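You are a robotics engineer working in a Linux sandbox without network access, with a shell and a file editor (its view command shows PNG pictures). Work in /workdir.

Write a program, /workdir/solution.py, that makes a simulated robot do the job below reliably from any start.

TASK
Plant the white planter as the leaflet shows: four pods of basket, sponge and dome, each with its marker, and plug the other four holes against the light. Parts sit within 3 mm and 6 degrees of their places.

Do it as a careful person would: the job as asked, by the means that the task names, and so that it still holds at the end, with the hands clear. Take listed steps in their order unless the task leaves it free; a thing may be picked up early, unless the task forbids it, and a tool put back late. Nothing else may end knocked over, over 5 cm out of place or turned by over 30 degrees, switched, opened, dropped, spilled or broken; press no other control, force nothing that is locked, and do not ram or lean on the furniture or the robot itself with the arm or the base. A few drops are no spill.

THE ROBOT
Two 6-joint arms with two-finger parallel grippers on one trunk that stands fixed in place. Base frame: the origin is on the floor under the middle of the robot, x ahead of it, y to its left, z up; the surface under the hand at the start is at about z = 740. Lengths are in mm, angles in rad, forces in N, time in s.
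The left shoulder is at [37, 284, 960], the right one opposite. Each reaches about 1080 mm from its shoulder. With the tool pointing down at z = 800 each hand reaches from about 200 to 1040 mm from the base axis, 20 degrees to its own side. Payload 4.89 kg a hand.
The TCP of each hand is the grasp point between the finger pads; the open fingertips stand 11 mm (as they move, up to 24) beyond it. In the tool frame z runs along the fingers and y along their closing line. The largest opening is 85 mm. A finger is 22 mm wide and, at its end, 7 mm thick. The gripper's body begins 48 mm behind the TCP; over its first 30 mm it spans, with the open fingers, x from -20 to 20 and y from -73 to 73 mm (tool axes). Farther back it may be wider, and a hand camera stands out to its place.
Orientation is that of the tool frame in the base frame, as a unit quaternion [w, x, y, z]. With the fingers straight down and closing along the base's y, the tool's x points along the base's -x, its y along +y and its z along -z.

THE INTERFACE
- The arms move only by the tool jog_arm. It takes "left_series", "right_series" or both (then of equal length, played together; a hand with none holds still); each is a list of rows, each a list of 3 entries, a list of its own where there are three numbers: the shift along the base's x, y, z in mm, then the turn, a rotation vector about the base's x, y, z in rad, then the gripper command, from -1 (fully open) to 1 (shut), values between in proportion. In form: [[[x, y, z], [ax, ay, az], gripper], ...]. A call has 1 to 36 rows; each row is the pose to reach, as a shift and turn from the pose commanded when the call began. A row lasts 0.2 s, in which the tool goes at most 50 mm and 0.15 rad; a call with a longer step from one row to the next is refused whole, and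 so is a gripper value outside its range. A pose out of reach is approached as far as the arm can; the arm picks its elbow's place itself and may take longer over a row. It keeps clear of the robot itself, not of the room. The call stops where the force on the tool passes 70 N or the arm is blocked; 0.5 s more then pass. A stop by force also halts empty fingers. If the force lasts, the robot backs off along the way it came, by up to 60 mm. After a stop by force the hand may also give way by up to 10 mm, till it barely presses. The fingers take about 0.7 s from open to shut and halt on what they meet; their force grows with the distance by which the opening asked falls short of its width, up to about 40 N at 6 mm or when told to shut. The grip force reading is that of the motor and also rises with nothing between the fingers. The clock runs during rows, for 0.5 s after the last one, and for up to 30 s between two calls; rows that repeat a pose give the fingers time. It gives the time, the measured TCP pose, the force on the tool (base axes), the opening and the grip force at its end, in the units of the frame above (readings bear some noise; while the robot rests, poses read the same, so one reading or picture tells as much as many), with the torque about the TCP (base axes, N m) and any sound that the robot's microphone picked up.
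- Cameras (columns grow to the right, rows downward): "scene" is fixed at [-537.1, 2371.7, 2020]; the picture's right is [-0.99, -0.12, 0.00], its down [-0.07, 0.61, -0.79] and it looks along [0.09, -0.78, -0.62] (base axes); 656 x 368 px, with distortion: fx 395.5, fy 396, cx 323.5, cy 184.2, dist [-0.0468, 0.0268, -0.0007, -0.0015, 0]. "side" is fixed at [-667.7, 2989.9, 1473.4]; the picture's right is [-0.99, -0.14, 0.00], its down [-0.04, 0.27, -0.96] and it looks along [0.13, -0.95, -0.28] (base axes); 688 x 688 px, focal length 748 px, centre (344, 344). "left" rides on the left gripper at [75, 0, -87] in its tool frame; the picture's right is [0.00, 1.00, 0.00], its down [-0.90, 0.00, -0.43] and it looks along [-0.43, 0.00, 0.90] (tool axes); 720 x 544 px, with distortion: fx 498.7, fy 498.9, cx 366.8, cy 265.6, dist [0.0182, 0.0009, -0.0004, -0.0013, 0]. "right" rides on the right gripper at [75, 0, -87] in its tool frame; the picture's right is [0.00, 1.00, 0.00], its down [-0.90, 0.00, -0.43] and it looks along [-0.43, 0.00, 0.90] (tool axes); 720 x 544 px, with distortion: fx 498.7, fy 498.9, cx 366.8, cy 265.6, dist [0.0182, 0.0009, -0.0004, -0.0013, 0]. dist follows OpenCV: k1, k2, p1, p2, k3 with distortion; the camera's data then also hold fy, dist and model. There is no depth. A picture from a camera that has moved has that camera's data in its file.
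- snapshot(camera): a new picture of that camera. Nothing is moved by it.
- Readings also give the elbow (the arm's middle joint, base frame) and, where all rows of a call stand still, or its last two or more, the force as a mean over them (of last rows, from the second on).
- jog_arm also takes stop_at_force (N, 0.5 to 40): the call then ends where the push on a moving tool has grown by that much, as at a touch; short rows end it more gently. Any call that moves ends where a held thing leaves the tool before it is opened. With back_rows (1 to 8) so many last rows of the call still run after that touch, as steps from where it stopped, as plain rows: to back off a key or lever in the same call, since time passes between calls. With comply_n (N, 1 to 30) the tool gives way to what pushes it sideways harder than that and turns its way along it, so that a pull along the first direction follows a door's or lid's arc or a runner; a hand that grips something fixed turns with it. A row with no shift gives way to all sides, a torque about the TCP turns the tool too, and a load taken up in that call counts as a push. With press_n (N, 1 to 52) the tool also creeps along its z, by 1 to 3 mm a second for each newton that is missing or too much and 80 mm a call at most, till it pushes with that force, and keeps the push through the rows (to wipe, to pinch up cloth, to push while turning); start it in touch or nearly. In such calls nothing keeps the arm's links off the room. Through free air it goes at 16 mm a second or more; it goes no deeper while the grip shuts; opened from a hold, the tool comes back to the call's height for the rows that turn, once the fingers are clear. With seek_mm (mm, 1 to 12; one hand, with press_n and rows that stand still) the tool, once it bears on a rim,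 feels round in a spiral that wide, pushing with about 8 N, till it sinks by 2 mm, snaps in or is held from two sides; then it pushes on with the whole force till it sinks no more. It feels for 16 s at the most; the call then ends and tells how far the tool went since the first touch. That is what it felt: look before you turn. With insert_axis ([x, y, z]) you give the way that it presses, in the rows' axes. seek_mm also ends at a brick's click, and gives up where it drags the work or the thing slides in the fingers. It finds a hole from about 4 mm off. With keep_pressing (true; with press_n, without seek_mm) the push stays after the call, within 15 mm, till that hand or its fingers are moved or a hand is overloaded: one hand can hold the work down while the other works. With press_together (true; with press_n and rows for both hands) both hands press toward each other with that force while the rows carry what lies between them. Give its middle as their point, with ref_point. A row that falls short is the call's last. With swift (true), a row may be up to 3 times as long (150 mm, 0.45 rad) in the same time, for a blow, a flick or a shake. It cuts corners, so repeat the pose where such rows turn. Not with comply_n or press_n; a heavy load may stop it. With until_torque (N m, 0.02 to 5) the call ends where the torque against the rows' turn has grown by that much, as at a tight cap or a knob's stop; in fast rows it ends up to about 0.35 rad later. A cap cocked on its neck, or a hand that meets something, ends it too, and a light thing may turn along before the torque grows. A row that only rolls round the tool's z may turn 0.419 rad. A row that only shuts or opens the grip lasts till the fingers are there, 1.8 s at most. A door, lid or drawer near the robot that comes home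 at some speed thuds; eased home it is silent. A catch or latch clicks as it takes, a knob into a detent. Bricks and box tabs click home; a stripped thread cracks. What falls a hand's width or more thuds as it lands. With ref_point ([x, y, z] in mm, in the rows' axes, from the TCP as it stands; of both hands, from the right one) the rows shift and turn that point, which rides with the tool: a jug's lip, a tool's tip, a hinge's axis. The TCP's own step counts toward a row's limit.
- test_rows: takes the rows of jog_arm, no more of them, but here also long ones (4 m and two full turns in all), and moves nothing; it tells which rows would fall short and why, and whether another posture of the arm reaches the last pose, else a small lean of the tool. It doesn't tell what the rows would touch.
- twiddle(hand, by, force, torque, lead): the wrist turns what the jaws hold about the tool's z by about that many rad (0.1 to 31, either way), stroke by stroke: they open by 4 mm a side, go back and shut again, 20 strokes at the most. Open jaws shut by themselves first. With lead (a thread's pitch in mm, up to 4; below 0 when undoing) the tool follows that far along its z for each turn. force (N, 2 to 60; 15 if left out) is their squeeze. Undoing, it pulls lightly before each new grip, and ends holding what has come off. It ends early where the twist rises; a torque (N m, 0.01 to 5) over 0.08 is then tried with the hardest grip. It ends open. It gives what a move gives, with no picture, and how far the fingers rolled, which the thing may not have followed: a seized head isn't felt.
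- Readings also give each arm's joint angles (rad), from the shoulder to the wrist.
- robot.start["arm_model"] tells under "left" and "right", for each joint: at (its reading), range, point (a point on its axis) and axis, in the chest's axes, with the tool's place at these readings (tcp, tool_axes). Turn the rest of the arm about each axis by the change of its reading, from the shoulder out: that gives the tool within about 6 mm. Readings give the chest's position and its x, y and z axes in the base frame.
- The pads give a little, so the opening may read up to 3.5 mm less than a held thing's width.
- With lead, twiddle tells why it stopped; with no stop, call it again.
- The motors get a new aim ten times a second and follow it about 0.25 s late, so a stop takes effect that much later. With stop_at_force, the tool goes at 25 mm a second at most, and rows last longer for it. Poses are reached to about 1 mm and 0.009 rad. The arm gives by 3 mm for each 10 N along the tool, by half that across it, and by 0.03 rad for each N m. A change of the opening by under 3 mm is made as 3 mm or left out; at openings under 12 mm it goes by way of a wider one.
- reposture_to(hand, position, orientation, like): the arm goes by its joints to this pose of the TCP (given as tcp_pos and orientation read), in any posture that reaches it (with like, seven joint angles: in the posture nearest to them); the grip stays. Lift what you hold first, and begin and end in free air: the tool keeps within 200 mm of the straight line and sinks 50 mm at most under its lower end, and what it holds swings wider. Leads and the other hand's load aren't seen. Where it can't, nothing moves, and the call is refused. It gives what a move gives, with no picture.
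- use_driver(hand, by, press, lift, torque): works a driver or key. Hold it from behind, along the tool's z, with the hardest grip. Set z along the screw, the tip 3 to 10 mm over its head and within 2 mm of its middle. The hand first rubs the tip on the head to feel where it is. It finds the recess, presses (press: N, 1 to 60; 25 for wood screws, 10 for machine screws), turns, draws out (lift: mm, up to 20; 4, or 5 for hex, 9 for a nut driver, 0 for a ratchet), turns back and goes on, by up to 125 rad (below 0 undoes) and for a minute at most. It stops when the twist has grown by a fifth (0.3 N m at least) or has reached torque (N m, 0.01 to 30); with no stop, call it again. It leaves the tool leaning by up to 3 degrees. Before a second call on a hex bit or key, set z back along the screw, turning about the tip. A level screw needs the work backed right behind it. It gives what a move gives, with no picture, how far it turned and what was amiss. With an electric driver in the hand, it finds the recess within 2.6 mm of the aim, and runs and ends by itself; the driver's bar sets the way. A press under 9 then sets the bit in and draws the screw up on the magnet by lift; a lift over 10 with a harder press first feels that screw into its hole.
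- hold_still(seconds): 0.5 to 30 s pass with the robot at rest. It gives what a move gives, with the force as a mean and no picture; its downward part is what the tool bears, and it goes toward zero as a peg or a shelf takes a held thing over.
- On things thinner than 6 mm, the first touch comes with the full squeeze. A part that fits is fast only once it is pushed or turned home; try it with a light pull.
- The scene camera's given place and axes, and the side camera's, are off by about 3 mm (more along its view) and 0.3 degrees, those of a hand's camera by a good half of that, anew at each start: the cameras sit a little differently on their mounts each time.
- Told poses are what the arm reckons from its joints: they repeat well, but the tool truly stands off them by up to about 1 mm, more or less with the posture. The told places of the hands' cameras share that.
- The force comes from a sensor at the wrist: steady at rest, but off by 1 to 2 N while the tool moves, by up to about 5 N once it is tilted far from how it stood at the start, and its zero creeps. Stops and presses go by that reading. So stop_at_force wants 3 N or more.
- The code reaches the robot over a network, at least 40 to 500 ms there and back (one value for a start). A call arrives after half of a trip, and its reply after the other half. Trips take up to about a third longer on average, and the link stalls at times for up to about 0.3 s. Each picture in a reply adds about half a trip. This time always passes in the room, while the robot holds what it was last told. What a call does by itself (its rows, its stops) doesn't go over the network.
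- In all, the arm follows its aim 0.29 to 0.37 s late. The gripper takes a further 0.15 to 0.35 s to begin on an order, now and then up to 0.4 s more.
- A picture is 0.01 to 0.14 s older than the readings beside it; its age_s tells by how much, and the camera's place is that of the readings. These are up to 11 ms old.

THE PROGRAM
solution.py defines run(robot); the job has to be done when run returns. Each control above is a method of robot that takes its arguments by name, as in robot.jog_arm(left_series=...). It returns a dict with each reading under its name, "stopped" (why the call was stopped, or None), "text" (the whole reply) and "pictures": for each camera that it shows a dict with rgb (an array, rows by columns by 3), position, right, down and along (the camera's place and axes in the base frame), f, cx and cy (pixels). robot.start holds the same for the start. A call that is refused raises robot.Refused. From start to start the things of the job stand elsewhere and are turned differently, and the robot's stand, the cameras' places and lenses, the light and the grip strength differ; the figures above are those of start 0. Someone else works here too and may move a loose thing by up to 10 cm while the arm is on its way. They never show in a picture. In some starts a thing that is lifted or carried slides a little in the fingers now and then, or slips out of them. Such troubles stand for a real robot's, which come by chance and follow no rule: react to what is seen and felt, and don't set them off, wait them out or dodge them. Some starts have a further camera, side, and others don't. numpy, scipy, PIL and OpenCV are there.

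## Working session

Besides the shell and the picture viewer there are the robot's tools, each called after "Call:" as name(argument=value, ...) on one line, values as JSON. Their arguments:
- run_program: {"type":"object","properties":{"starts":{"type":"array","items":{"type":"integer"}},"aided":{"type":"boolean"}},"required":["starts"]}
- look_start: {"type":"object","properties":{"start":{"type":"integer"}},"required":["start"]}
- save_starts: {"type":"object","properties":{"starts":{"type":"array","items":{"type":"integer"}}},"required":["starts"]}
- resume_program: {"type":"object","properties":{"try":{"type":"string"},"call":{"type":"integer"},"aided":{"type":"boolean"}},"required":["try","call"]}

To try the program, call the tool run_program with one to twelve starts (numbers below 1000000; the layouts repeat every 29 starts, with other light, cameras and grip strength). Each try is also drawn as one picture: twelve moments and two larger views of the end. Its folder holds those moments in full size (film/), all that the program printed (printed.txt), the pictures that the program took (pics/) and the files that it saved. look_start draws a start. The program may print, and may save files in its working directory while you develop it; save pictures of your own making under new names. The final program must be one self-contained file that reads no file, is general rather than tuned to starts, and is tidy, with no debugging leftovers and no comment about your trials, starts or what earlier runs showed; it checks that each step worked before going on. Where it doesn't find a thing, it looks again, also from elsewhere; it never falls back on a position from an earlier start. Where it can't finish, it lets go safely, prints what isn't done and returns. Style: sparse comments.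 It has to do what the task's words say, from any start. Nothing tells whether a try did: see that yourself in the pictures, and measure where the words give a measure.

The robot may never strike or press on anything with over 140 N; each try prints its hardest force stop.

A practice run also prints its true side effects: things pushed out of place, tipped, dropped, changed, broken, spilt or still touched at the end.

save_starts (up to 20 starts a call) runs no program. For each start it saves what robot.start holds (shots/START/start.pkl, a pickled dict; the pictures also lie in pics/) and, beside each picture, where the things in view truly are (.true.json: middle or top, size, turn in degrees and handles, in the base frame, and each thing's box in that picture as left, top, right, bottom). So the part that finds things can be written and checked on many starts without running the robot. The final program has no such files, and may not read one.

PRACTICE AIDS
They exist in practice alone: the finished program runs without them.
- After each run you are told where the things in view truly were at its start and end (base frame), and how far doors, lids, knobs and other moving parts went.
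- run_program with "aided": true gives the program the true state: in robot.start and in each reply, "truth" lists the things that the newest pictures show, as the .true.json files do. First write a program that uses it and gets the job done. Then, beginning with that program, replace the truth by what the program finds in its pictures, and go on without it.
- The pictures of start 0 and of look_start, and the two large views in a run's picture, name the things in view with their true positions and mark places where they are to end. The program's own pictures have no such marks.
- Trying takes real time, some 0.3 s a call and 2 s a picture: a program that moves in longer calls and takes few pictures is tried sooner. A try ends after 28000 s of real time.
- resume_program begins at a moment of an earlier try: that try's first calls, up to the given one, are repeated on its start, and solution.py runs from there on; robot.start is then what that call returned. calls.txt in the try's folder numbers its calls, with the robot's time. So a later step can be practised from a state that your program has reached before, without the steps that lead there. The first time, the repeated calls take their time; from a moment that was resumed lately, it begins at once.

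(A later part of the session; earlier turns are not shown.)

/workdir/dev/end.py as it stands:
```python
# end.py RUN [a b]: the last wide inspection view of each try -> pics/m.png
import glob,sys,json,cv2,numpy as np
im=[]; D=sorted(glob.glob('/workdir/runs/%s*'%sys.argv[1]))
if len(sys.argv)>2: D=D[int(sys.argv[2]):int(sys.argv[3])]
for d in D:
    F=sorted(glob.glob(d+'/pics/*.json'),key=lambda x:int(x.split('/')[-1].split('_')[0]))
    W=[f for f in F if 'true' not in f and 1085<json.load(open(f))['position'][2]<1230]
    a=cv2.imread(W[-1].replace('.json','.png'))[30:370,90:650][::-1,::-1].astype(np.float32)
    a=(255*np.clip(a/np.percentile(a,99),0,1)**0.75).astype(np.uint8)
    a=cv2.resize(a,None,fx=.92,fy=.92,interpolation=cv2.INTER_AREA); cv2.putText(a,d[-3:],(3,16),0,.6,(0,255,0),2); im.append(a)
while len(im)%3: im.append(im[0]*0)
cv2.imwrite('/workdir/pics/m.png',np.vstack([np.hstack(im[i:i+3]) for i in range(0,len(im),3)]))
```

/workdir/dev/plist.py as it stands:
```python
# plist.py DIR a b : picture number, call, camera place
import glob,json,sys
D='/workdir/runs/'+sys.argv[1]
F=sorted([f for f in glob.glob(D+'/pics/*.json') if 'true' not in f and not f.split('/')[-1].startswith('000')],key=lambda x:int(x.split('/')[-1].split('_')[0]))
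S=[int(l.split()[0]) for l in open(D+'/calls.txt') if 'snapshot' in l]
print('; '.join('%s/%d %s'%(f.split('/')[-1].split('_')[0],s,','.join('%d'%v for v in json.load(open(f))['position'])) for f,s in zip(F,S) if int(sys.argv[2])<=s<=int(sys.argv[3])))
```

Call:
run_program(starts=[402,407,410,413,415,418,420,422,427,430,433,434])

```text
start 402: the program ran to its end; ended at 1290 s after 531 calls; force stops 0; side effects: none; picture: runs/060_start402/film.png
truly, at the start (base frame, mm): white planter middle [496.0, 18.0, 787.0], turned -86.0 degrees; pod basket middle [320.0, 252.0, 752.0], turned -98.0 degrees; sown peat sponge middle [389.0, 382.0, 750.0], turned 167.0 degrees; pod basket middle [473.0, 251.0, 773.0], turned -90.0 degrees; sown peat sponge middle [492.0, 355.0, 768.0], turned -154.0 degrees; pod dome middle [443.0, -246.0, 765.0], turned -127.0 degrees; hole plug middle [473.0, -317.0, 759.0], turned -65.0 degrees; dill marker middle [473.0, -384.0, 794.0], turned -90.0 degrees; pod basket middle [538.0, 217.0, 773.0], turned 7.0 degrees; sown peat sponge middle [569.0, 389.0, 750.0], turned 175.0 degrees; pod dome middle [516.0, -230.0, 765.0], turned -67.0 degrees; hole plug middle [545.0, -317.0, 759.0], turned -40.0 degrees; thyme marker middle [545.0, -384.0, 794.0], turned -90.0 degrees; pod basket middle [622.0, 152.0, 764.0], turned 96.0 degrees; sown peat sponge middle [617.0, 326.0, 768.0], turned -90.0 degrees; pod dome middle [614.0, -189.0, 759.0], turned -10.0 degrees
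truly, at the end (base frame, mm): white planter middle [496.0, 18.0, 787.0], turned -86.0 degrees; pod basket middle [535.0, -76.0, 810.0], turned 15.0 degrees; sown peat sponge middle [535.0, -76.0, 807.0], turned 85.0 degrees; pod dome middle [467.0, -9.0, 844.0], turned 94.0 degrees; hole plug middle [520.0, 139.0, 835.0], turned 94.0 degrees; basil marker middle [458.0, 103.0, 847.0], turned -86.0 degrees; pod basket middle [456.0, 134.0, 810.0], turned -122.0 degrees; sown peat sponge middle [455.0, 134.0, 807.0], turned 161.0 degrees; pod dome middle [535.0, -76.0, 844.0], turned -109.0 degrees; hole plug middle [461.0, 63.0, 835.0], turned 94.0 degrees; dill marker middle [527.0, 35.0, 847.0], turned -86.0 degrees; pod basket middle [525.0, 66.0, 810.0], turned -62.0 degrees; sown peat sponge middle [468.0, -9.0, 807.0], turned 25.0 degrees; pod dome middle [525.0, 67.0, 844.0], turned -34.0 degrees; hole plug middle [529.0, -4.0, 835.0], turned 95.0 degrees; thyme marker middle [468.0, -41.0, 847.0], turned -85.0 degrees

start 407: the program ran to its end; ended at 1129 s after 490 calls; force stops 0; side effects: none; picture: runs/060_start407/film.png
truly, at the start (base frame, mm): white planter middle [546.0, 10.0, 787.0], turned -81.0 degrees; pod basket middle [359.0, 188.0, 755.0], turned -42.0 degrees; sown peat sponge middle [449.0, 360.0, 768.0], turned -55.0 degrees; pod dome middle [413.0, -203.0, 759.0], turned 73.0 degrees; hole plug middle [400.0, -305.0, 759.0], turned 132.0 degrees; basil marker middle [403.0, -398.0, 794.0], turned -91.0 degrees; pod basket middle [473.0, 251.0, 773.0], turned -90.0 degrees; sown peat sponge middle [488.0, 382.0, 750.0], turned -157.0 degrees; pod dome middle [479.0, -260.0, 765.0], turned -91.0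 degrees; hole plug middle [477.0, -333.0, 759.0], turned -66.0 degrees; dill marker middle [475.0, -400.0, 794.0], turned -91.0 degrees; pod basket middle [545.0, 251.0, 773.0], turned -90.0 degrees; sown peat sponge middle [545.0, 326.0, 768.0], turned -90.0 degrees; pod dome middle [551.0, -234.0, 765.0], turned -69.0 degrees; hole plug middle [549.0, -335.0, 759.0], turned -41.0 degrees; thyme marker middle [547.0, -402.0, 794.0], turned -91.0 degrees
truly, at the end (base frame, mm): white planter middle [546.0, 10.0, 787.0], turned -81.0 degrees; pod basket middle [594.0, -81.0, 810.0], turned -17.0 degrees; sown peat sponge middle [495.0, 122.0, 807.0], turned -77.0 degrees; pod dome middle [569.0, 61.0, 844.0], turned 23.0 degrees; hole plug middle [559.0, 132.0, 835.0], turned -79.0 degrees; pod basket middle [496.0, 122.0, 810.0], turned -110.0 degrees; sown peat sponge middle [594.0, -81.0, 807.0], turned 129.0 degrees; pod dome middle [519.0, -19.0, 844.0], turned -65.0 degrees; hole plug middle [508.0, 51.0, 835.0], turned 100.0 degrees; dill marker middle [575.0, 31.0, 847.0], turned -80.0 degrees; pod basket middle [570.0, 61.0, 810.0], turned -110.0 degrees; sown peat sponge middle [570.0, 61.0, 807.0], turned -111.0 degrees; pod dome middle [594.0, -81.0, 844.0], turned -47.0 degrees; hole plug middle [582.0, -9.0, 835.0], turned 99.0 degrees; thyme marker middle [523.0, -50.0, 847.0], turned -81.0 degrees; pod basket middle [520.0, -19.0, 810.0], turned -117.0 degrees
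Trying again: the dome is no longer where it was

start 410: the program ran to its end; ended at 1178 s after 542 calls; force stops 0; side effects: none; picture: runs/060_start410/film.png
truly, at the start (base frame, mm): white planter middle [592.0, 8.0, 787.0], turned 9.0 degrees; pod basket middle [468.0, 247.0, 773.0], turned 24.0 degrees; sown peat sponge middle [519.0, 360.0, 768.0], turned -4.0 degrees; pod dome middle [437.0, -223.0, 756.0], turned 63.0 degrees; hole plug middle [501.0, -317.0, 759.0], turned -90.0 degrees; basil marker middle [501.0, -384.0, 794.0], turned -90.0 degrees; pod basket middle [573.0, 251.0, 773.0], turned -90.0 degrees; sown peat sponge middle [573.0, 326.0, 768.0], turned -90.0 degrees; pod dome middle [551.0, -188.0, 760.0], turned 110.0 degrees; hole plug middle [564.0, -284.0, 759.0], turned -88.0 degrees; dill marker middle [573.0, -384.0, 794.0], turned -90.0 degrees; pod basket middle [645.0, 251.0, 773.0], turned -90.0 degrees; sown peat sponge middle [645.0, 326.0, 768.0], turned -90.0 degrees; pod dome middle [604.0, -189.0, 759.0], turned 172.0 degrees; hole plug middle [641.0, -285.0, 759.0], turned -117.0 degrees; thyme marker middle [645.0, -384.0, 794.0], turned -90.0 degrees
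truly, at the end (base frame, mm): white planter middle [589.0, 8.0, 787.0], turned 11.0 degrees; pod basket middle [479.0, -45.0, 810.0], turned -8.0 degrees; sown peat sponge middle [479.0, -44.0, 807.0], turned -26.0 degrees; pod dome middle [479.0, -44.0, 844.0], turned 87.0 degrees; hole plug middle [467.0, 18.0, 835.0], turned -169.0 degrees; basil marker middle [509.0, -39.0, 847.0], turned 11.0 degrees; pod basket middle [537.0, 32.0, 810.0], turned -109.0 degrees; sown peat sponge middle [538.0, 31.0, 807.0], turned -110.0 degrees; pod dome middle [679.0, 58.0, 844.0], turned 80.0 degrees; hole plug middle [549.0, -31.0, 835.0], turned 10.0 degrees; dill marker middle [568.0, 37.0, 847.0], turned 11.0 degrees; pod basket middle [679.0, 58.0, 810.0], turned -109.0 degrees; sown peat sponge middle [680.0, 58.0, 807.0], turned -110.0 degrees; pod dome middle [537.0, 32.0, 844.0], turned 116.0 degrees; hole plug middle [690.0, -4.0, 835.0], turned -169.0 degrees; thyme marker middle [650.0, -12.0, 847.0], turned 11.0 degrees
Trying again: the plug slipped out of the fingers
Trying again: the plug is no longer where it was
Trying again: the plug slipped out of the fingers

start 413: the program ran to its end; ended at 1422 s after 559 calls; force stops 0; side effects: none; picture: runs/060_start413/film.png
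truly, at the start (base frame, mm): white planter middle [554.0, -25.0, 787.0], turned -82.0 degrees; pod basket middle [451.0, 201.0, 773.0], turned -90.0 degrees; sown peat sponge middle [421.0, 344.0, 750.0], turned -8.0 degrees; pod dome middle [465.0, -226.0, 756.0], turned 1.0 degrees; hole plug middle [417.0, -382.0, 759.0], turned -63.0 degrees; basil marker middle [441.0, -438.0, 794.0], turned -90.0 degrees; pod basket middle [523.0, 201.0, 773.0], turned -90.0 degrees; sown peat sponge middle [527.0, 332.0, 750.0], turned -176.0 degrees; pod dome middle [512.0, -298.0, 765.0], turned -90.0 degrees; hole plug middle [512.0, -371.0, 759.0], turned -65.0 degrees; dill marker middle [513.0, -438.0, 794.0], turned -90.0 degrees; pod basket middle [595.0, 201.0, 773.0], turned -90.0 degrees; sown peat sponge middle [606.0, 332.0, 750.0], turned 169.0 degrees; pod dome middle [596.0, -229.0, 756.0], turned -170.0 degrees; hole plug middle [573.0, -383.0, 759.0], turned -174.0 degrees; thyme marker middle [585.0, -438.0, 794.0], turned -90.0 degrees
truly, at the end (base frame, mm): white planter middle [554.0, -25.0, 787.0], turned -82.0 degrees; pod basket middle [507.0, 88.0, 810.0], turned -112.0 degrees; sown peat sponge middle [527.0, -54.0, 807.0], turned 157.0 degrees; pod dome middle [527.0, -55.0, 844.0], turned 23.0 degrees; hole plug middle [536.0, -125.0, 835.0], turned -82.0 degrees; pod basket middle [580.0, 25.0, 810.0], turned -112.0 degrees; sown peat sponge middle [580.0, 25.0, 807.0], turned 99.0 degrees; pod dome middle [599.0, -117.0, 844.0], turned -66.0 degrees; pod basket middle [526.0, -54.0, 810.0], turned -145.0 degrees; sown peat sponge middle [599.0, -118.0, 807.0], turned 89.0 degrees; pod dome middle [507.0, 89.0, 844.0], turned 153.0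 degrees; pod basket middle [599.0, -117.0, 810.0], turned -127.0 degrees; sown peat sponge middle [508.0, 88.0, 807.0], turned -112.0 degrees; hole plug middle [590.0, -46.0, 835.0], turned 98.0 degrees; mint marker middle [604.0, -147.0, 847.0], turned -82.0 degrees; dome board middle [548.0, -363.0, 759.0], turned -90.0 degrees
Trying again: the sponge slipped out of the fingers
Trying again: the plug slipped out of the fingers
Trying again: the dill marker slipped out of the fingers
Trying again: the dill marker slipped out of the fingers

start 415: the program ran to its end; ended at 1533 s after 602 calls; force stops 0; side effects: none; picture: runs/060_start415/film.png
truly, at the start (base frame, mm): white planter middle [539.0, -52.0, 787.0], turned -8.0 degrees; pod basket middle [368.0, 167.0, 752.0], turned -76.0 degrees; sown peat sponge middle [411.0, 247.0, 768.0], turned -179.0 degrees; hole plug middle [417.0, -368.0, 759.0], turned 154.0 degrees; basil marker middle [451.0, -434.0, 794.0], turned -90.0 degrees; pod basket middle [510.0, 137.0, 755.0], turned -95.0 degrees; sown peat sponge middle [512.0, 306.0, 768.0], turned 160.0 degrees; pod dome middle [520.0, -242.0, 760.0], turned -129.0 degrees; hole plug middle [523.0, -367.0, 759.0], turned -65.0 degrees; dill marker middle [523.0, -434.0, 794.0], turned -90.0 degrees; pod basket middle [595.0, 201.0, 773.0], turned -90.0 degrees; sown peat sponge middle [595.0, 276.0, 768.0], turned -90.0 degrees; pod dome middle [604.0, -241.0, 760.0], turned -150.0 degrees; hole plug middle [595.0, -367.0, 759.0], turned -40.0 degrees; thyme marker middle [595.0, -434.0, 794.0], turned -90.0 degrees; pod basket middle [670.0, 92.0, 764.0], turned 70.0 degrees
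truly, at the end (base frame, mm): white planter middle [539.0, -52.0, 787.0], turned -8.0 degrees; pod basket middle [639.0, -34.0, 810.0], turned 133.0 degrees; sown peat sponge middle [417.0, -67.0, 807.0], turned 136.0 degrees; hole plug middle [426.0, -3.0, 835.0], turned 172.0 degrees; basil marker middle [448.0, -71.0, 847.0], turned -8.0 degrees; pod basket middle [560.0, -88.0, 810.0], turned -40.0 degrees; sown peat sponge middle [497.0, -14.0, 807.0], turned 119.0 degrees; pod dome middle [497.0, -13.0, 844.0], turned -175.0 degrees; hole plug middle [631.0, -97.0, 835.0], turned -8.0 degrees; dill marker middle [528.0, -18.0, 847.0], turned -8.0 degrees; pod basket middle [417.0, -67.0, 810.0], turned -128.0 degrees; sown peat sponge middle [560.0, -88.0, 807.0], turned -129.0 degrees; pod dome middle [639.0, -35.0, 844.0], turned 160.0 degrees; hole plug middle [488.0, -78.0, 835.0], turned -7.0 degrees; thyme marker middle [590.0, -92.0, 847.0], turned -8.0 degrees; pod basket middle [498.0, -13.0, 810.0], turned 37.0 degrees
Trying again: the plug slipped out of the fingers
Trying again: the mint marker is no longer where it was

start 418: the program ran to its end; ended at 1091 s after 499 calls; force stops 0; side effects: none; picture: runs/060_start418/film.png
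truly, at the start (base frame, mm): white planter middle [586.0, -8.0, 787.0], turned -85.0 degrees; pod basket middle [455.0, 185.0, 755.0], turned -153.0 degrees; sown peat sponge middle [487.0, 395.0, 750.0], turned 4.0 degrees; pod dome middle [429.0, -158.0, 756.0], turned -150.0 degrees; hole plug middle [449.0, -275.0, 759.0], turned -43.0 degrees; pod basket middle [523.0, 251.0, 773.0], turned -90.0 degrees; sown peat sponge middle [523.0, 326.0, 768.0], turned -90.0 degrees; pod dome middle [523.0, -244.0, 765.0], turned -90.0 degrees; hole plug middle [523.0, -317.0, 759.0], turned -65.0 degrees; dill marker middle [523.0, -384.0, 794.0], turned -90.0 degrees; pod basket middle [595.0, 251.0, 773.0], turned -90.0 degrees; sown peat sponge middle [610.0, 359.0, 768.0], turned 34.0 degrees; pod dome middle [603.0, -214.0, 765.0], turned -133.0 degrees; hole plug middle [595.0, -317.0, 759.0], turned -40.0 degrees; thyme marker middle [595.0, -384.0, 794.0], turned -90.0 degrees; pod basket middle [667.0, 251.0, 773.0], turned -90.0 degrees
truly, at the end (base frame, mm): white planter middle [586.0, -8.0, 787.0], turned -85.0 degrees; pod basket middle [626.0, -102.0, 810.0], turned -132.0 degrees; sown peat sponge middle [626.0, -102.0, 807.0], turned -84.0 degrees; pod dome middle [557.0, -35.0, 844.0], turned -134.0 degrees; hole plug middle [609.0, 114.0, 835.0], turned 95.0 degrees; pod basket middle [545.0, 108.0, 810.0], turned -115.0 degrees; sown peat sponge middle [545.0, 108.0, 807.0], turned -103.0 degrees; pod dome middle [627.0, -101.0, 844.0], turned -70.0 degrees; hole plug middle [551.0, 37.0, 835.0], turned 95.0 degrees; pod basket middle [615.0, 43.0, 810.0], turned -116.0 degrees; sown peat sponge middle [615.0, 43.0, 807.0], turned 18.0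 degrees; pod dome middle [544.0, 109.0, 844.0], turned -42.0 degrees; pod basket middle [556.0, -34.0, 810.0], turned -115.0 degrees; sown peat sponge middle [557.0, -35.0, 807.0], turned -116.0 degrees; pod dome middle [614.0, 42.0, 844.0], turned -55.0 degrees; hole plug middle [563.0, -107.0, 835.0], turned 95.0 degrees

start 420: the program ran to its end; ended at 1005 s after 461 calls; force stops 0; side effects: none; picture: runs/060_start420/film.png
truly, at the start (base frame, mm): white planter middle [557.0, -21.0, 787.0], turned -33.0 degrees; pod basket middle [451.0, 201.0, 773.0], turned -90.0 degrees; sown peat sponge middle [420.0, 280.0, 768.0], turned -93.0 degrees; pod dome middle [422.0, -226.0, 756.0], turned 33.0 degrees; hole plug middle [442.0, -387.0, 759.0], turned 81.0 degrees; basil marker middle [464.0, -438.0, 794.0], turned -91.0 degrees; pod basket middle [523.0, 201.0, 773.0], turned -90.0 degrees; sown peat sponge middle [523.0, 276.0, 768.0], turned -90.0 degrees; pod dome middle [539.0, -300.0, 765.0], turned -91.0 degrees; hole plug middle [538.0, -373.0, 759.0], turned -66.0 degrees; dill marker middle [536.0, -440.0, 794.0], turned -91.0 degrees; pod basket middle [595.0, 201.0, 773.0], turned -90.0 degrees; sown peat sponge middle [612.0, 332.0, 750.0], turned -10.0 degrees; pod dome middle [503.0, -222.0, 756.0], turned 78.0 degrees; hole plug middle [610.0, -375.0, 759.0], turned -41.0 degrees; thyme marker middle [608.0, -442.0, 794.0], turned -91.0 degrees
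truly, at the end (base frame, mm): white planter middle [557.0, -21.0, 787.0], turned -33.0 degrees; pod basket middle [440.0, 17.0, 810.0], turned -123.0 degrees; sown peat sponge middle [440.0, 17.0, 807.0], turned -129.0 degrees; pod dome middle [440.0, 17.0, 844.0], turned 72.0 degrees; hole plug middle [622.0, -101.0, 835.0], turned -32.0 degrees; basil marker middle [466.0, 0.0, 847.0], turned -33.0 degrees; pod basket middle [536.0, 32.0, 810.0], turned -123.0 degrees; sown peat sponge middle [537.0, 31.0, 807.0], turned -130.0 degrees; pod dome middle [536.0, 31.0, 844.0], turned -66.0 degrees; hole plug middle [595.0, -9.0, 835.0], turned -33.0 degrees; pod basket middle [560.0, -62.0, 810.0], turned -125.0 degrees; sown peat sponge middle [656.0, -47.0, 807.0], turned -115.0 degrees; hole plug middle [500.0, -23.0, 835.0], turned -33.0 degrees; pod basket middle [656.0, -47.0, 810.0], turned -123.0 degrees; sown peat sponge middle [561.0, -63.0, 807.0], turned -125.0 degrees; pod dome middle [655.0, -48.0, 844.0], turned -18.0 degrees

start 422: the program ran to its end; ended at 1159 s after 504 calls; force stops 0; side effects: none; picture: runs/060_start422/film.png
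truly, at the start (base frame, mm): white planter middle [649.0, -50.0, 787.0], turned -94.0 degrees; pod basket middle [518.0, 189.0, 773.0], turned 35.0 degrees; sown peat sponge middle [483.0, 285.0, 750.0], turned 94.0 degrees; pod dome middle [511.0, -238.0, 757.0], turned -64.0 degrees; hole plug middle [494.0, -370.0, 751.0], turned 106.0 degrees; basil marker middle [551.0, -434.0, 794.0], turned -90.0 degrees; pod basket middle [623.0, 201.0, 773.0], turned -90.0 degrees; sown peat sponge middle [651.0, 333.0, 750.0], turned 162.0 degrees; pod dome middle [623.0, -294.0, 765.0], turned -90.0 degrees; hole plug middle [604.0, -368.0, 759.0], turned 115.0 degrees; dill marker middle [623.0, -434.0, 794.0], turned -90.0 degrees; pod basket middle [700.0, 168.0, 773.0], turned 139.0 degrees; sown peat sponge middle [691.0, 331.0, 750.0], turned 0.0 degrees; pod dome middle [682.0, -263.0, 765.0], turned 11.0 degrees; hole plug middle [695.0, -367.0, 759.0], turned -40.0 degrees; thyme marker middle [695.0, -434.0, 794.0], turned -90.0 degrees
truly, at the end (base frame, mm): white planter middle [649.0, -50.0, 787.0], turned -94.0 degrees; pod basket middle [626.0, 71.0, 810.0], turned 17.0 degrees; sown peat sponge middle [673.0, -150.0, 807.0], turned -91.0 degrees; pod dome middle [615.0, -72.0, 844.0], turned -38.0 degrees; hole plug middle [690.0, 66.0, 835.0], turned -94.0 degrees; pod basket middle [615.0, -72.0, 810.0], turned -125.0 degrees; sown peat sponge middle [685.0, -6.0, 807.0], turned -20.0 degrees; pod dome middle [673.0, -148.0, 844.0], turned -80.0 degrees; hole plug middle [621.0, 0.0, 835.0], turned -94.0 degrees; pod basket middle [684.0, -6.0, 810.0], turned 86.0 degrees; sown peat sponge middle [615.0, -72.0, 807.0], turned -171.0 degrees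; pod dome middle [685.0, -5.0, 844.0], turned 77.0 degrees; hole plug middle [678.0, -77.0, 835.0], turned 85.0 degrees; thyme marker middle [612.0, -103.0, 847.0], turned -95.0 degrees; pod basket middle [673.0, -149.0, 810.0], turned -122.0 degrees; sown peat sponge middle [627.0, 71.0, 807.0], turned -109.0 degrees

start 427: the program ran to its end; ended at 1160 s after 500 calls; force stops 0; side effects: none; picture: runs/060_start427/film.png
truly, at the start (base frame, mm): white planter middle [719.0, 1.0, 787.0], turned -90.0 degrees; pod basket middle [601.0, 251.0, 773.0], turned -90.0 degrees; sown peat sponge middle [588.0, 385.0, 750.0], turned 177.0 degrees; pod dome middle [567.0, -161.0, 756.0], turned 59.0 degrees; hole plug middle [601.0, -317.0, 759.0], turned -90.0 degrees; basil marker middle [601.0, -384.0, 794.0], turned -90.0 degrees; pod basket middle [673.0, 251.0, 773.0], turned -90.0 degrees; sown peat sponge middle [692.0, 357.0, 768.0], turned 27.0 degrees; pod dome middle [685.0, -188.0, 759.0], turned 13.0 degrees; hole plug middle [673.0, -317.0, 759.0], turned -65.0 degrees; dill marker middle [673.0, -384.0, 794.0], turned -90.0 degrees; pod basket middle [745.0, 251.0, 773.0], turned -90.0 degrees; sown peat sponge middle [745.0, 326.0, 768.0], turned -90.0 degrees; pod dome middle [745.0, -244.0, 765.0], turned -90.0 degrees; hole plug middle [737.0, -326.0, 759.0], turned 107.0 degrees; thyme marker middle [745.0, -384.0, 794.0], turned -90.0 degrees
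truly, at the end (base frame, mm): white planter middle [719.0, 1.0, 787.0], turned -90.0 degrees; pod basket middle [687.0, 120.0, 810.0], turned -105.0 degrees; sown peat sponge middle [751.0, -95.0, 807.0], turned -15.0 degrees; pod dome middle [751.0, -96.0, 844.0], turned 70.0 degrees; pod basket middle [688.0, -23.0, 810.0], turned -120.0 degrees; sown peat sponge middle [687.0, 120.0, 807.0], turned 17.0 degrees; pod dome middle [751.0, 49.0, 844.0], turned -75.0 degrees; hole plug middle [752.0, -24.0, 835.0], turned 90.0 degrees; pod basket middle [751.0, 49.0, 810.0], turned -105.0 degrees; sown peat sponge middle [688.0, -24.0, 807.0], turned -120.0 degrees; pod dome middle [688.0, -24.0, 844.0], turned -75.0 degrees; hole plug middle [687.0, -96.0, 835.0], turned -90.0 degrees; pod basket middle [751.0, -95.0, 810.0], turned 42.0 degrees; sown peat sponge middle [750.0, 49.0, 807.0], turned -156.0 degrees; pod dome middle [687.0, 120.0, 844.0], turned -61.0 degrees
truly, parts that move: brown carton left bottom flap turns from 90 (shut) to 0 (open) degrees: 0 at the start, 0 to 0 on the way, 0 at the end; brown carton front bottom flap turns from 90 (shut) to 0 (open) degrees: 0 at the start, 0 to 0 on the way, 0 at the end; brown carton back bottom flap turns from 90 (shut) to 0 (open) degrees: 0 at the start, 0 to 0 on the way, 0 at the end

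start 430: the program ran to its end; ended at 1154 s after 515 calls; force stops 0; side effects: none; picture: runs/060_start430/film.png
truly, at the start (base frame, mm): white planter middle [697.0, 4.0, 787.0], turned -90.0 degrees; pod basket middle [570.0, 275.0, 773.0], turned 108.0 degrees; sown peat sponge middle [621.0, 360.0, 768.0], turned -48.0 degrees; pod dome middle [561.0, -220.0, 765.0], turned -17.0 degrees; hole plug middle [547.0, -323.0, 755.0], turned -7.0 degrees; basil marker middle [598.0, -385.0, 794.0], turned -91.0 degrees; pod basket middle [673.0, 251.0, 773.0], turned -90.0 degrees; sown peat sponge middle [673.0, 326.0, 768.0], turned -90.0 degrees; pod dome middle [668.0, -191.0, 759.0], turned 77.0 degrees; hole plug middle [658.0, -282.0, 759.0], turned -179.0 degrees; dill marker middle [670.0, -386.0, 794.0], turned -91.0 degrees; pod basket middle [762.0, 217.0, 773.0], turned 61.0 degrees; sown peat sponge middle [727.0, 297.0, 768.0], turned -122.0 degrees; pod dome middle [745.0, -248.0, 765.0], turned -91.0 degrees; hole plug middle [743.0, -321.0, 759.0], turned -41.0 degrees; thyme marker middle [742.0, -388.0, 794.0], turned -91.0 degrees
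truly, at the end (base frame, mm): white planter middle [697.0, 4.0, 787.0], turned -90.0 degrees; pod basket middle [666.0, 123.0, 810.0], turned 93.0 degrees; sown peat sponge middle [666.0, 122.0, 807.0], turned -57.0 degrees; pod dome middle [729.0, -92.0, 844.0], turned -3.0 degrees; hole plug middle [665.0, -92.0, 835.0], turned 90.0 degrees; basil marker middle [666.0, 91.0, 847.0], turned -90.0 degrees; pod basket middle [666.0, -21.0, 810.0], turned -120.0 degrees; sown peat sponge middle [666.0, -21.0, 807.0], turned -120.0 degrees; pod dome middle [729.0, 51.0, 844.0], turned 19.0 degrees; hole plug middle [728.0, 123.0, 835.0], turned -89.0 degrees; pod basket middle [729.0, 52.0, 810.0], turned 22.0 degrees; sown peat sponge middle [729.0, 53.0, 807.0], turned -160.0 degrees; pod dome middle [665.0, -21.0, 844.0], turned -62.0 degrees; hole plug middle [665.0, 51.0, 835.0], turned 90.0 degrees; thyme marker middle [665.0, -52.0, 847.0], turned -90.0 degrees; pod basket middle [729.0, -93.0, 810.0], turned -27.0 degrees
Trying again: the sponge is no longer where it was

start 433: the program ran to its end; ended at 1374 s after 634 calls; force stops 0; side effects: none; picture: runs/060_start433/film.png
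truly, at the start (base frame, mm): white planter middle [650.0, -71.0, 787.0], turned -30.0 degrees; pod basket middle [471.0, 110.0, 752.0], turned 90.0 degrees; sown peat sponge middle [551.0, 226.0, 768.0], turned -90.0 degrees; pod dome middle [527.0, -259.0, 756.0], turned -37.0 degrees; hole plug middle [501.0, -381.0, 755.0], turned 73.0 degrees; basil marker middle [551.0, -484.0, 794.0], turned -90.0 degrees; pod basket middle [623.0, 151.0, 773.0], turned -90.0 degrees; sown peat sponge middle [589.0, 282.0, 750.0], turned -3.0 degrees; pod dome middle [623.0, -290.0, 760.0], turned 166.0 degrees; hole plug middle [623.0, -417.0, 759.0], turned -65.0 degrees; dill marker middle [623.0, -484.0, 794.0], turned -90.0 degrees; pod basket middle [695.0, 151.0, 773.0], turned -90.0 degrees; sown peat sponge middle [703.0, 296.0, 750.0], turned -17.0 degrees; pod dome middle [679.0, -339.0, 765.0], turned 92.0 degrees; hole plug middle [710.0, -428.0, 759.0], turned 91.0 degrees; thyme marker middle [695.0, -484.0, 794.0], turned -90.0 degrees
truly, at the end (base frame, mm): white planter middle [650.0, -71.0, 787.0], turned -30.0 degrees; pod basket middle [749.0, -92.0, 810.0], turned -166.0 degrees; sown peat sponge middle [532.0, -38.0, 807.0], turned -120.0 degrees; pod dome middle [531.0, -38.0, 844.0], turned -7.0 degrees; hole plug middle [564.0, 17.0, 835.0], turned -30.0 degrees; basil marker middle [558.0, -54.0, 847.0], turned -30.0 degrees; pod basket middle [531.0, -38.0, 810.0], turned -120.0 degrees; sown peat sponge middle [749.0, -92.0, 807.0], turned 166.0 degrees; pod dome middle [749.0, -92.0, 844.0], turned 90.0 degrees; hole plug middle [717.0, -147.0, 835.0], turned -30.0 degrees; dill marker middle [652.0, -35.0, 847.0], turned -30.0 degrees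; pod basket middle [626.0, -19.0, 810.0], turned -121.0 degrees; sown peat sponge middle [656.0, -111.0, 807.0], turned 165.0 degrees; pod dome middle [656.0, -110.0, 844.0], turned 107.0 degrees; hole plug middle [593.0, -74.0, 835.0], turned 150.0 degrees; thyme marker middle [682.0, -126.0, 847.0], turned -31.0 degrees
Trying again: the basil marker slipped out of the fingers
Trying again: the dill marker slipped out of the fingers
Trying again: the thyme marker slipped out of the fingers

start 434: the program ran to its end; ended at 1133 s after 486 calls; force stops 0; side effects: none; picture: runs/060_start434/film.png
truly, at the start (base frame, mm): white planter middle [590.0, 19.0, 787.0], turned 99.0 degrees; pod basket middle [444.0, 186.0, 755.0], turned 12.0 degrees; sown peat sponge middle [451.0, 326.0, 768.0], turned -90.0 degrees; pod dome middle [410.0, -189.0, 760.0], turned -176.0 degrees; hole plug middle [440.0, -275.0, 759.0], turned 67.0 degrees; basil marker middle [451.0, -384.0, 794.0], turned -90.0 degrees; pod basket middle [523.0, 251.0, 773.0], turned -90.0 degrees; sown peat sponge middle [523.0, 326.0, 768.0], turned -90.0 degrees; pod dome middle [491.0, -184.0, 756.0], turned -87.0 degrees; hole plug middle [523.0, -317.0, 759.0], turned -65.0 degrees; dill marker middle [523.0, -384.0, 794.0], turned -90.0 degrees; pod basket middle [595.0, 251.0, 773.0], turned -90.0 degrees; sown peat sponge middle [611.0, 383.0, 750.0], turned -38.0 degrees; pod dome middle [614.0, -188.0, 757.0], turned -101.0 degrees; hole plug middle [595.0, -317.0, 759.0], turned -40.0 degrees; thyme marker middle [595.0, -384.0, 794.0], turned -90.0 degrees
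truly, at the end (base frame, mm): white planter middle [590.0, 19.0, 787.0], turned 99.0 degrees; pod basket middle [639.0, -94.0, 810.0], turned 72.0 degrees; sown peat sponge middle [544.0, 111.0, 807.0], turned -111.0 degrees; pod dome middle [618.0, 49.0, 844.0], turned 105.0 degrees; hole plug middle [607.0, 121.0, 835.0], turned 99.0 degrees; pod basket middle [544.0, 110.0, 810.0], turned -111.0 degrees; sown peat sponge middle [619.0, 49.0, 807.0], turned -111.0 degrees; pod dome middle [566.0, -32.0, 844.0], turned -156.0 degrees; hole plug middle [554.0, 39.0, 835.0], turned 99.0 degrees; pod basket middle [618.0, 49.0, 810.0], turned -111.0 degrees; sown peat sponge middle [639.0, -94.0, 807.0], turned 168.0 degrees; pod dome middle [639.0, -94.0, 848.0], turned 173.0 degrees; hole plug middle [629.0, -22.0, 835.0], turned 99.0 degrees; thyme marker middle [613.0, 80.0, 847.0], turned 99.0 degrees; pod basket middle [566.0, -32.0, 810.0], turned -126.0 degrees; sown peat sponge middle [567.0, -31.0, 807.0], turned -125.0 degrees
```

```bash
cd /workdir; python dev/end.py 060; python dev/plist.py 060_start434 215 345
```

```text
265/225 491,-259,902; 270/230 423,-294,951; 273/232 499,-62,978; 279/238 507,-278,897; 281/240 686,-310,898; 284/243 594,-170,954; 289/247 621,-252,908; 294/252 462,-240,952; 296/254 567,-108,978; 303/260 526,-244,907; 305/262 691,-103,907; 310/267 592,-243,911; 316/272 529,-291,952; 318/274 485,63,978; 324/280 278,-141,901; 327/283 435,-329,901; 329/285 396,-214,958; 343/298 429,-254,908; 348/303 433,-276,905; 351/305 517,-4,930; 357/311 429,153,1101; 359/313 429,-114,1101; 361/315 332,-183,901; 363/317 389,-365,930; 366/320 407,-342,912; 373/326 492,-229,959; 375/328 619,45,978; 382/335 390,-268,901; 384/337 548,-178,901; 388/340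 485,-250,913
```

View /workdir/pics/m.png

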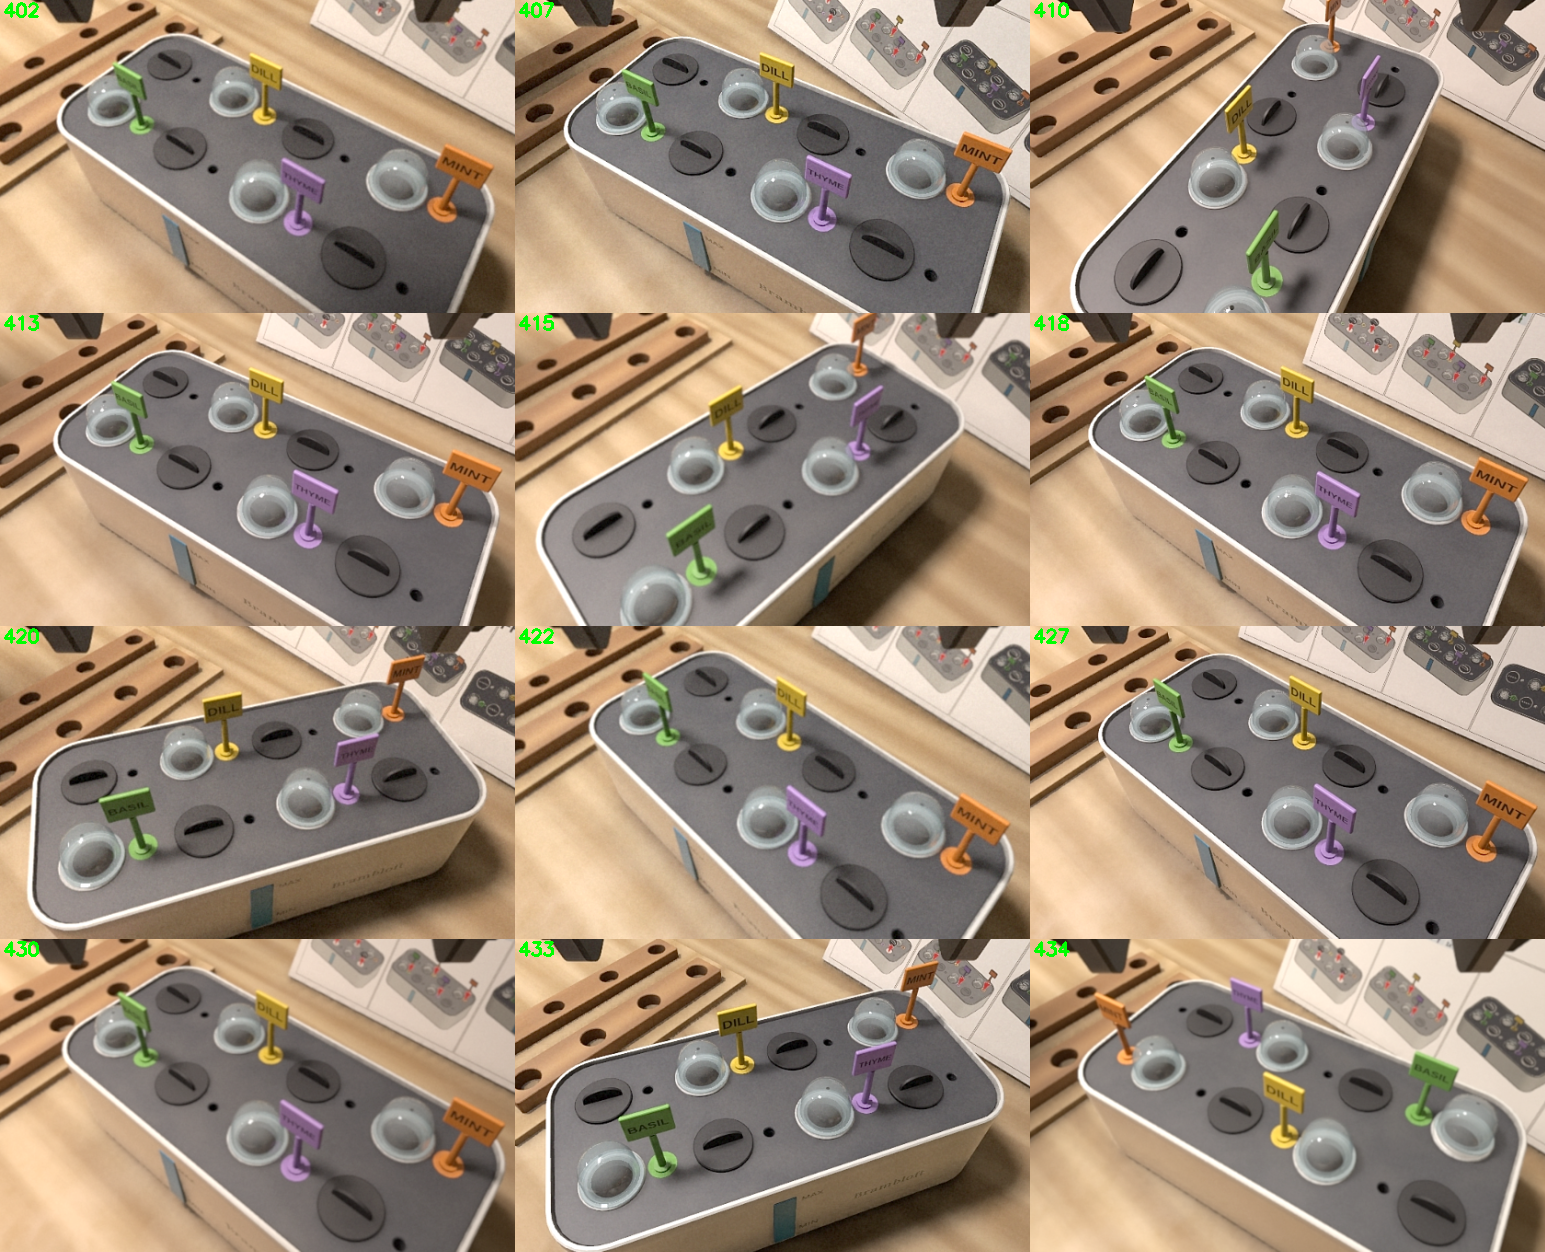

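```bash
cd /workdir; ls; wc -l src/*.py; ls runs | tail -15
```

```text
__pycache__
build.sh
dev
pics
runs
shots
solution.py
solution_final_v1.py
solution_final_v2.py
solution_final_v3.py
src
src_bak5
src_bak6
src_bak7
src_bak8
src_bak9
start0
tab.py
    68 src/a_base.py
   172 src/b_arm.py
   130 src/c_view.py
   204 src/d_fixtures.py
   361 src/e_parts.py
   347 src/f_room.py
   293 src/g_plan.py
   471 src/h_job.py
    90 src/z_dev.py
  2136 total
058_start395
058_start396
059_start373
060_start402
060_start407
060_start410
060_start413
060_start415
060_start418
060_start420
060_start422
060_start427
060_start430
060_start433
060_start434
```

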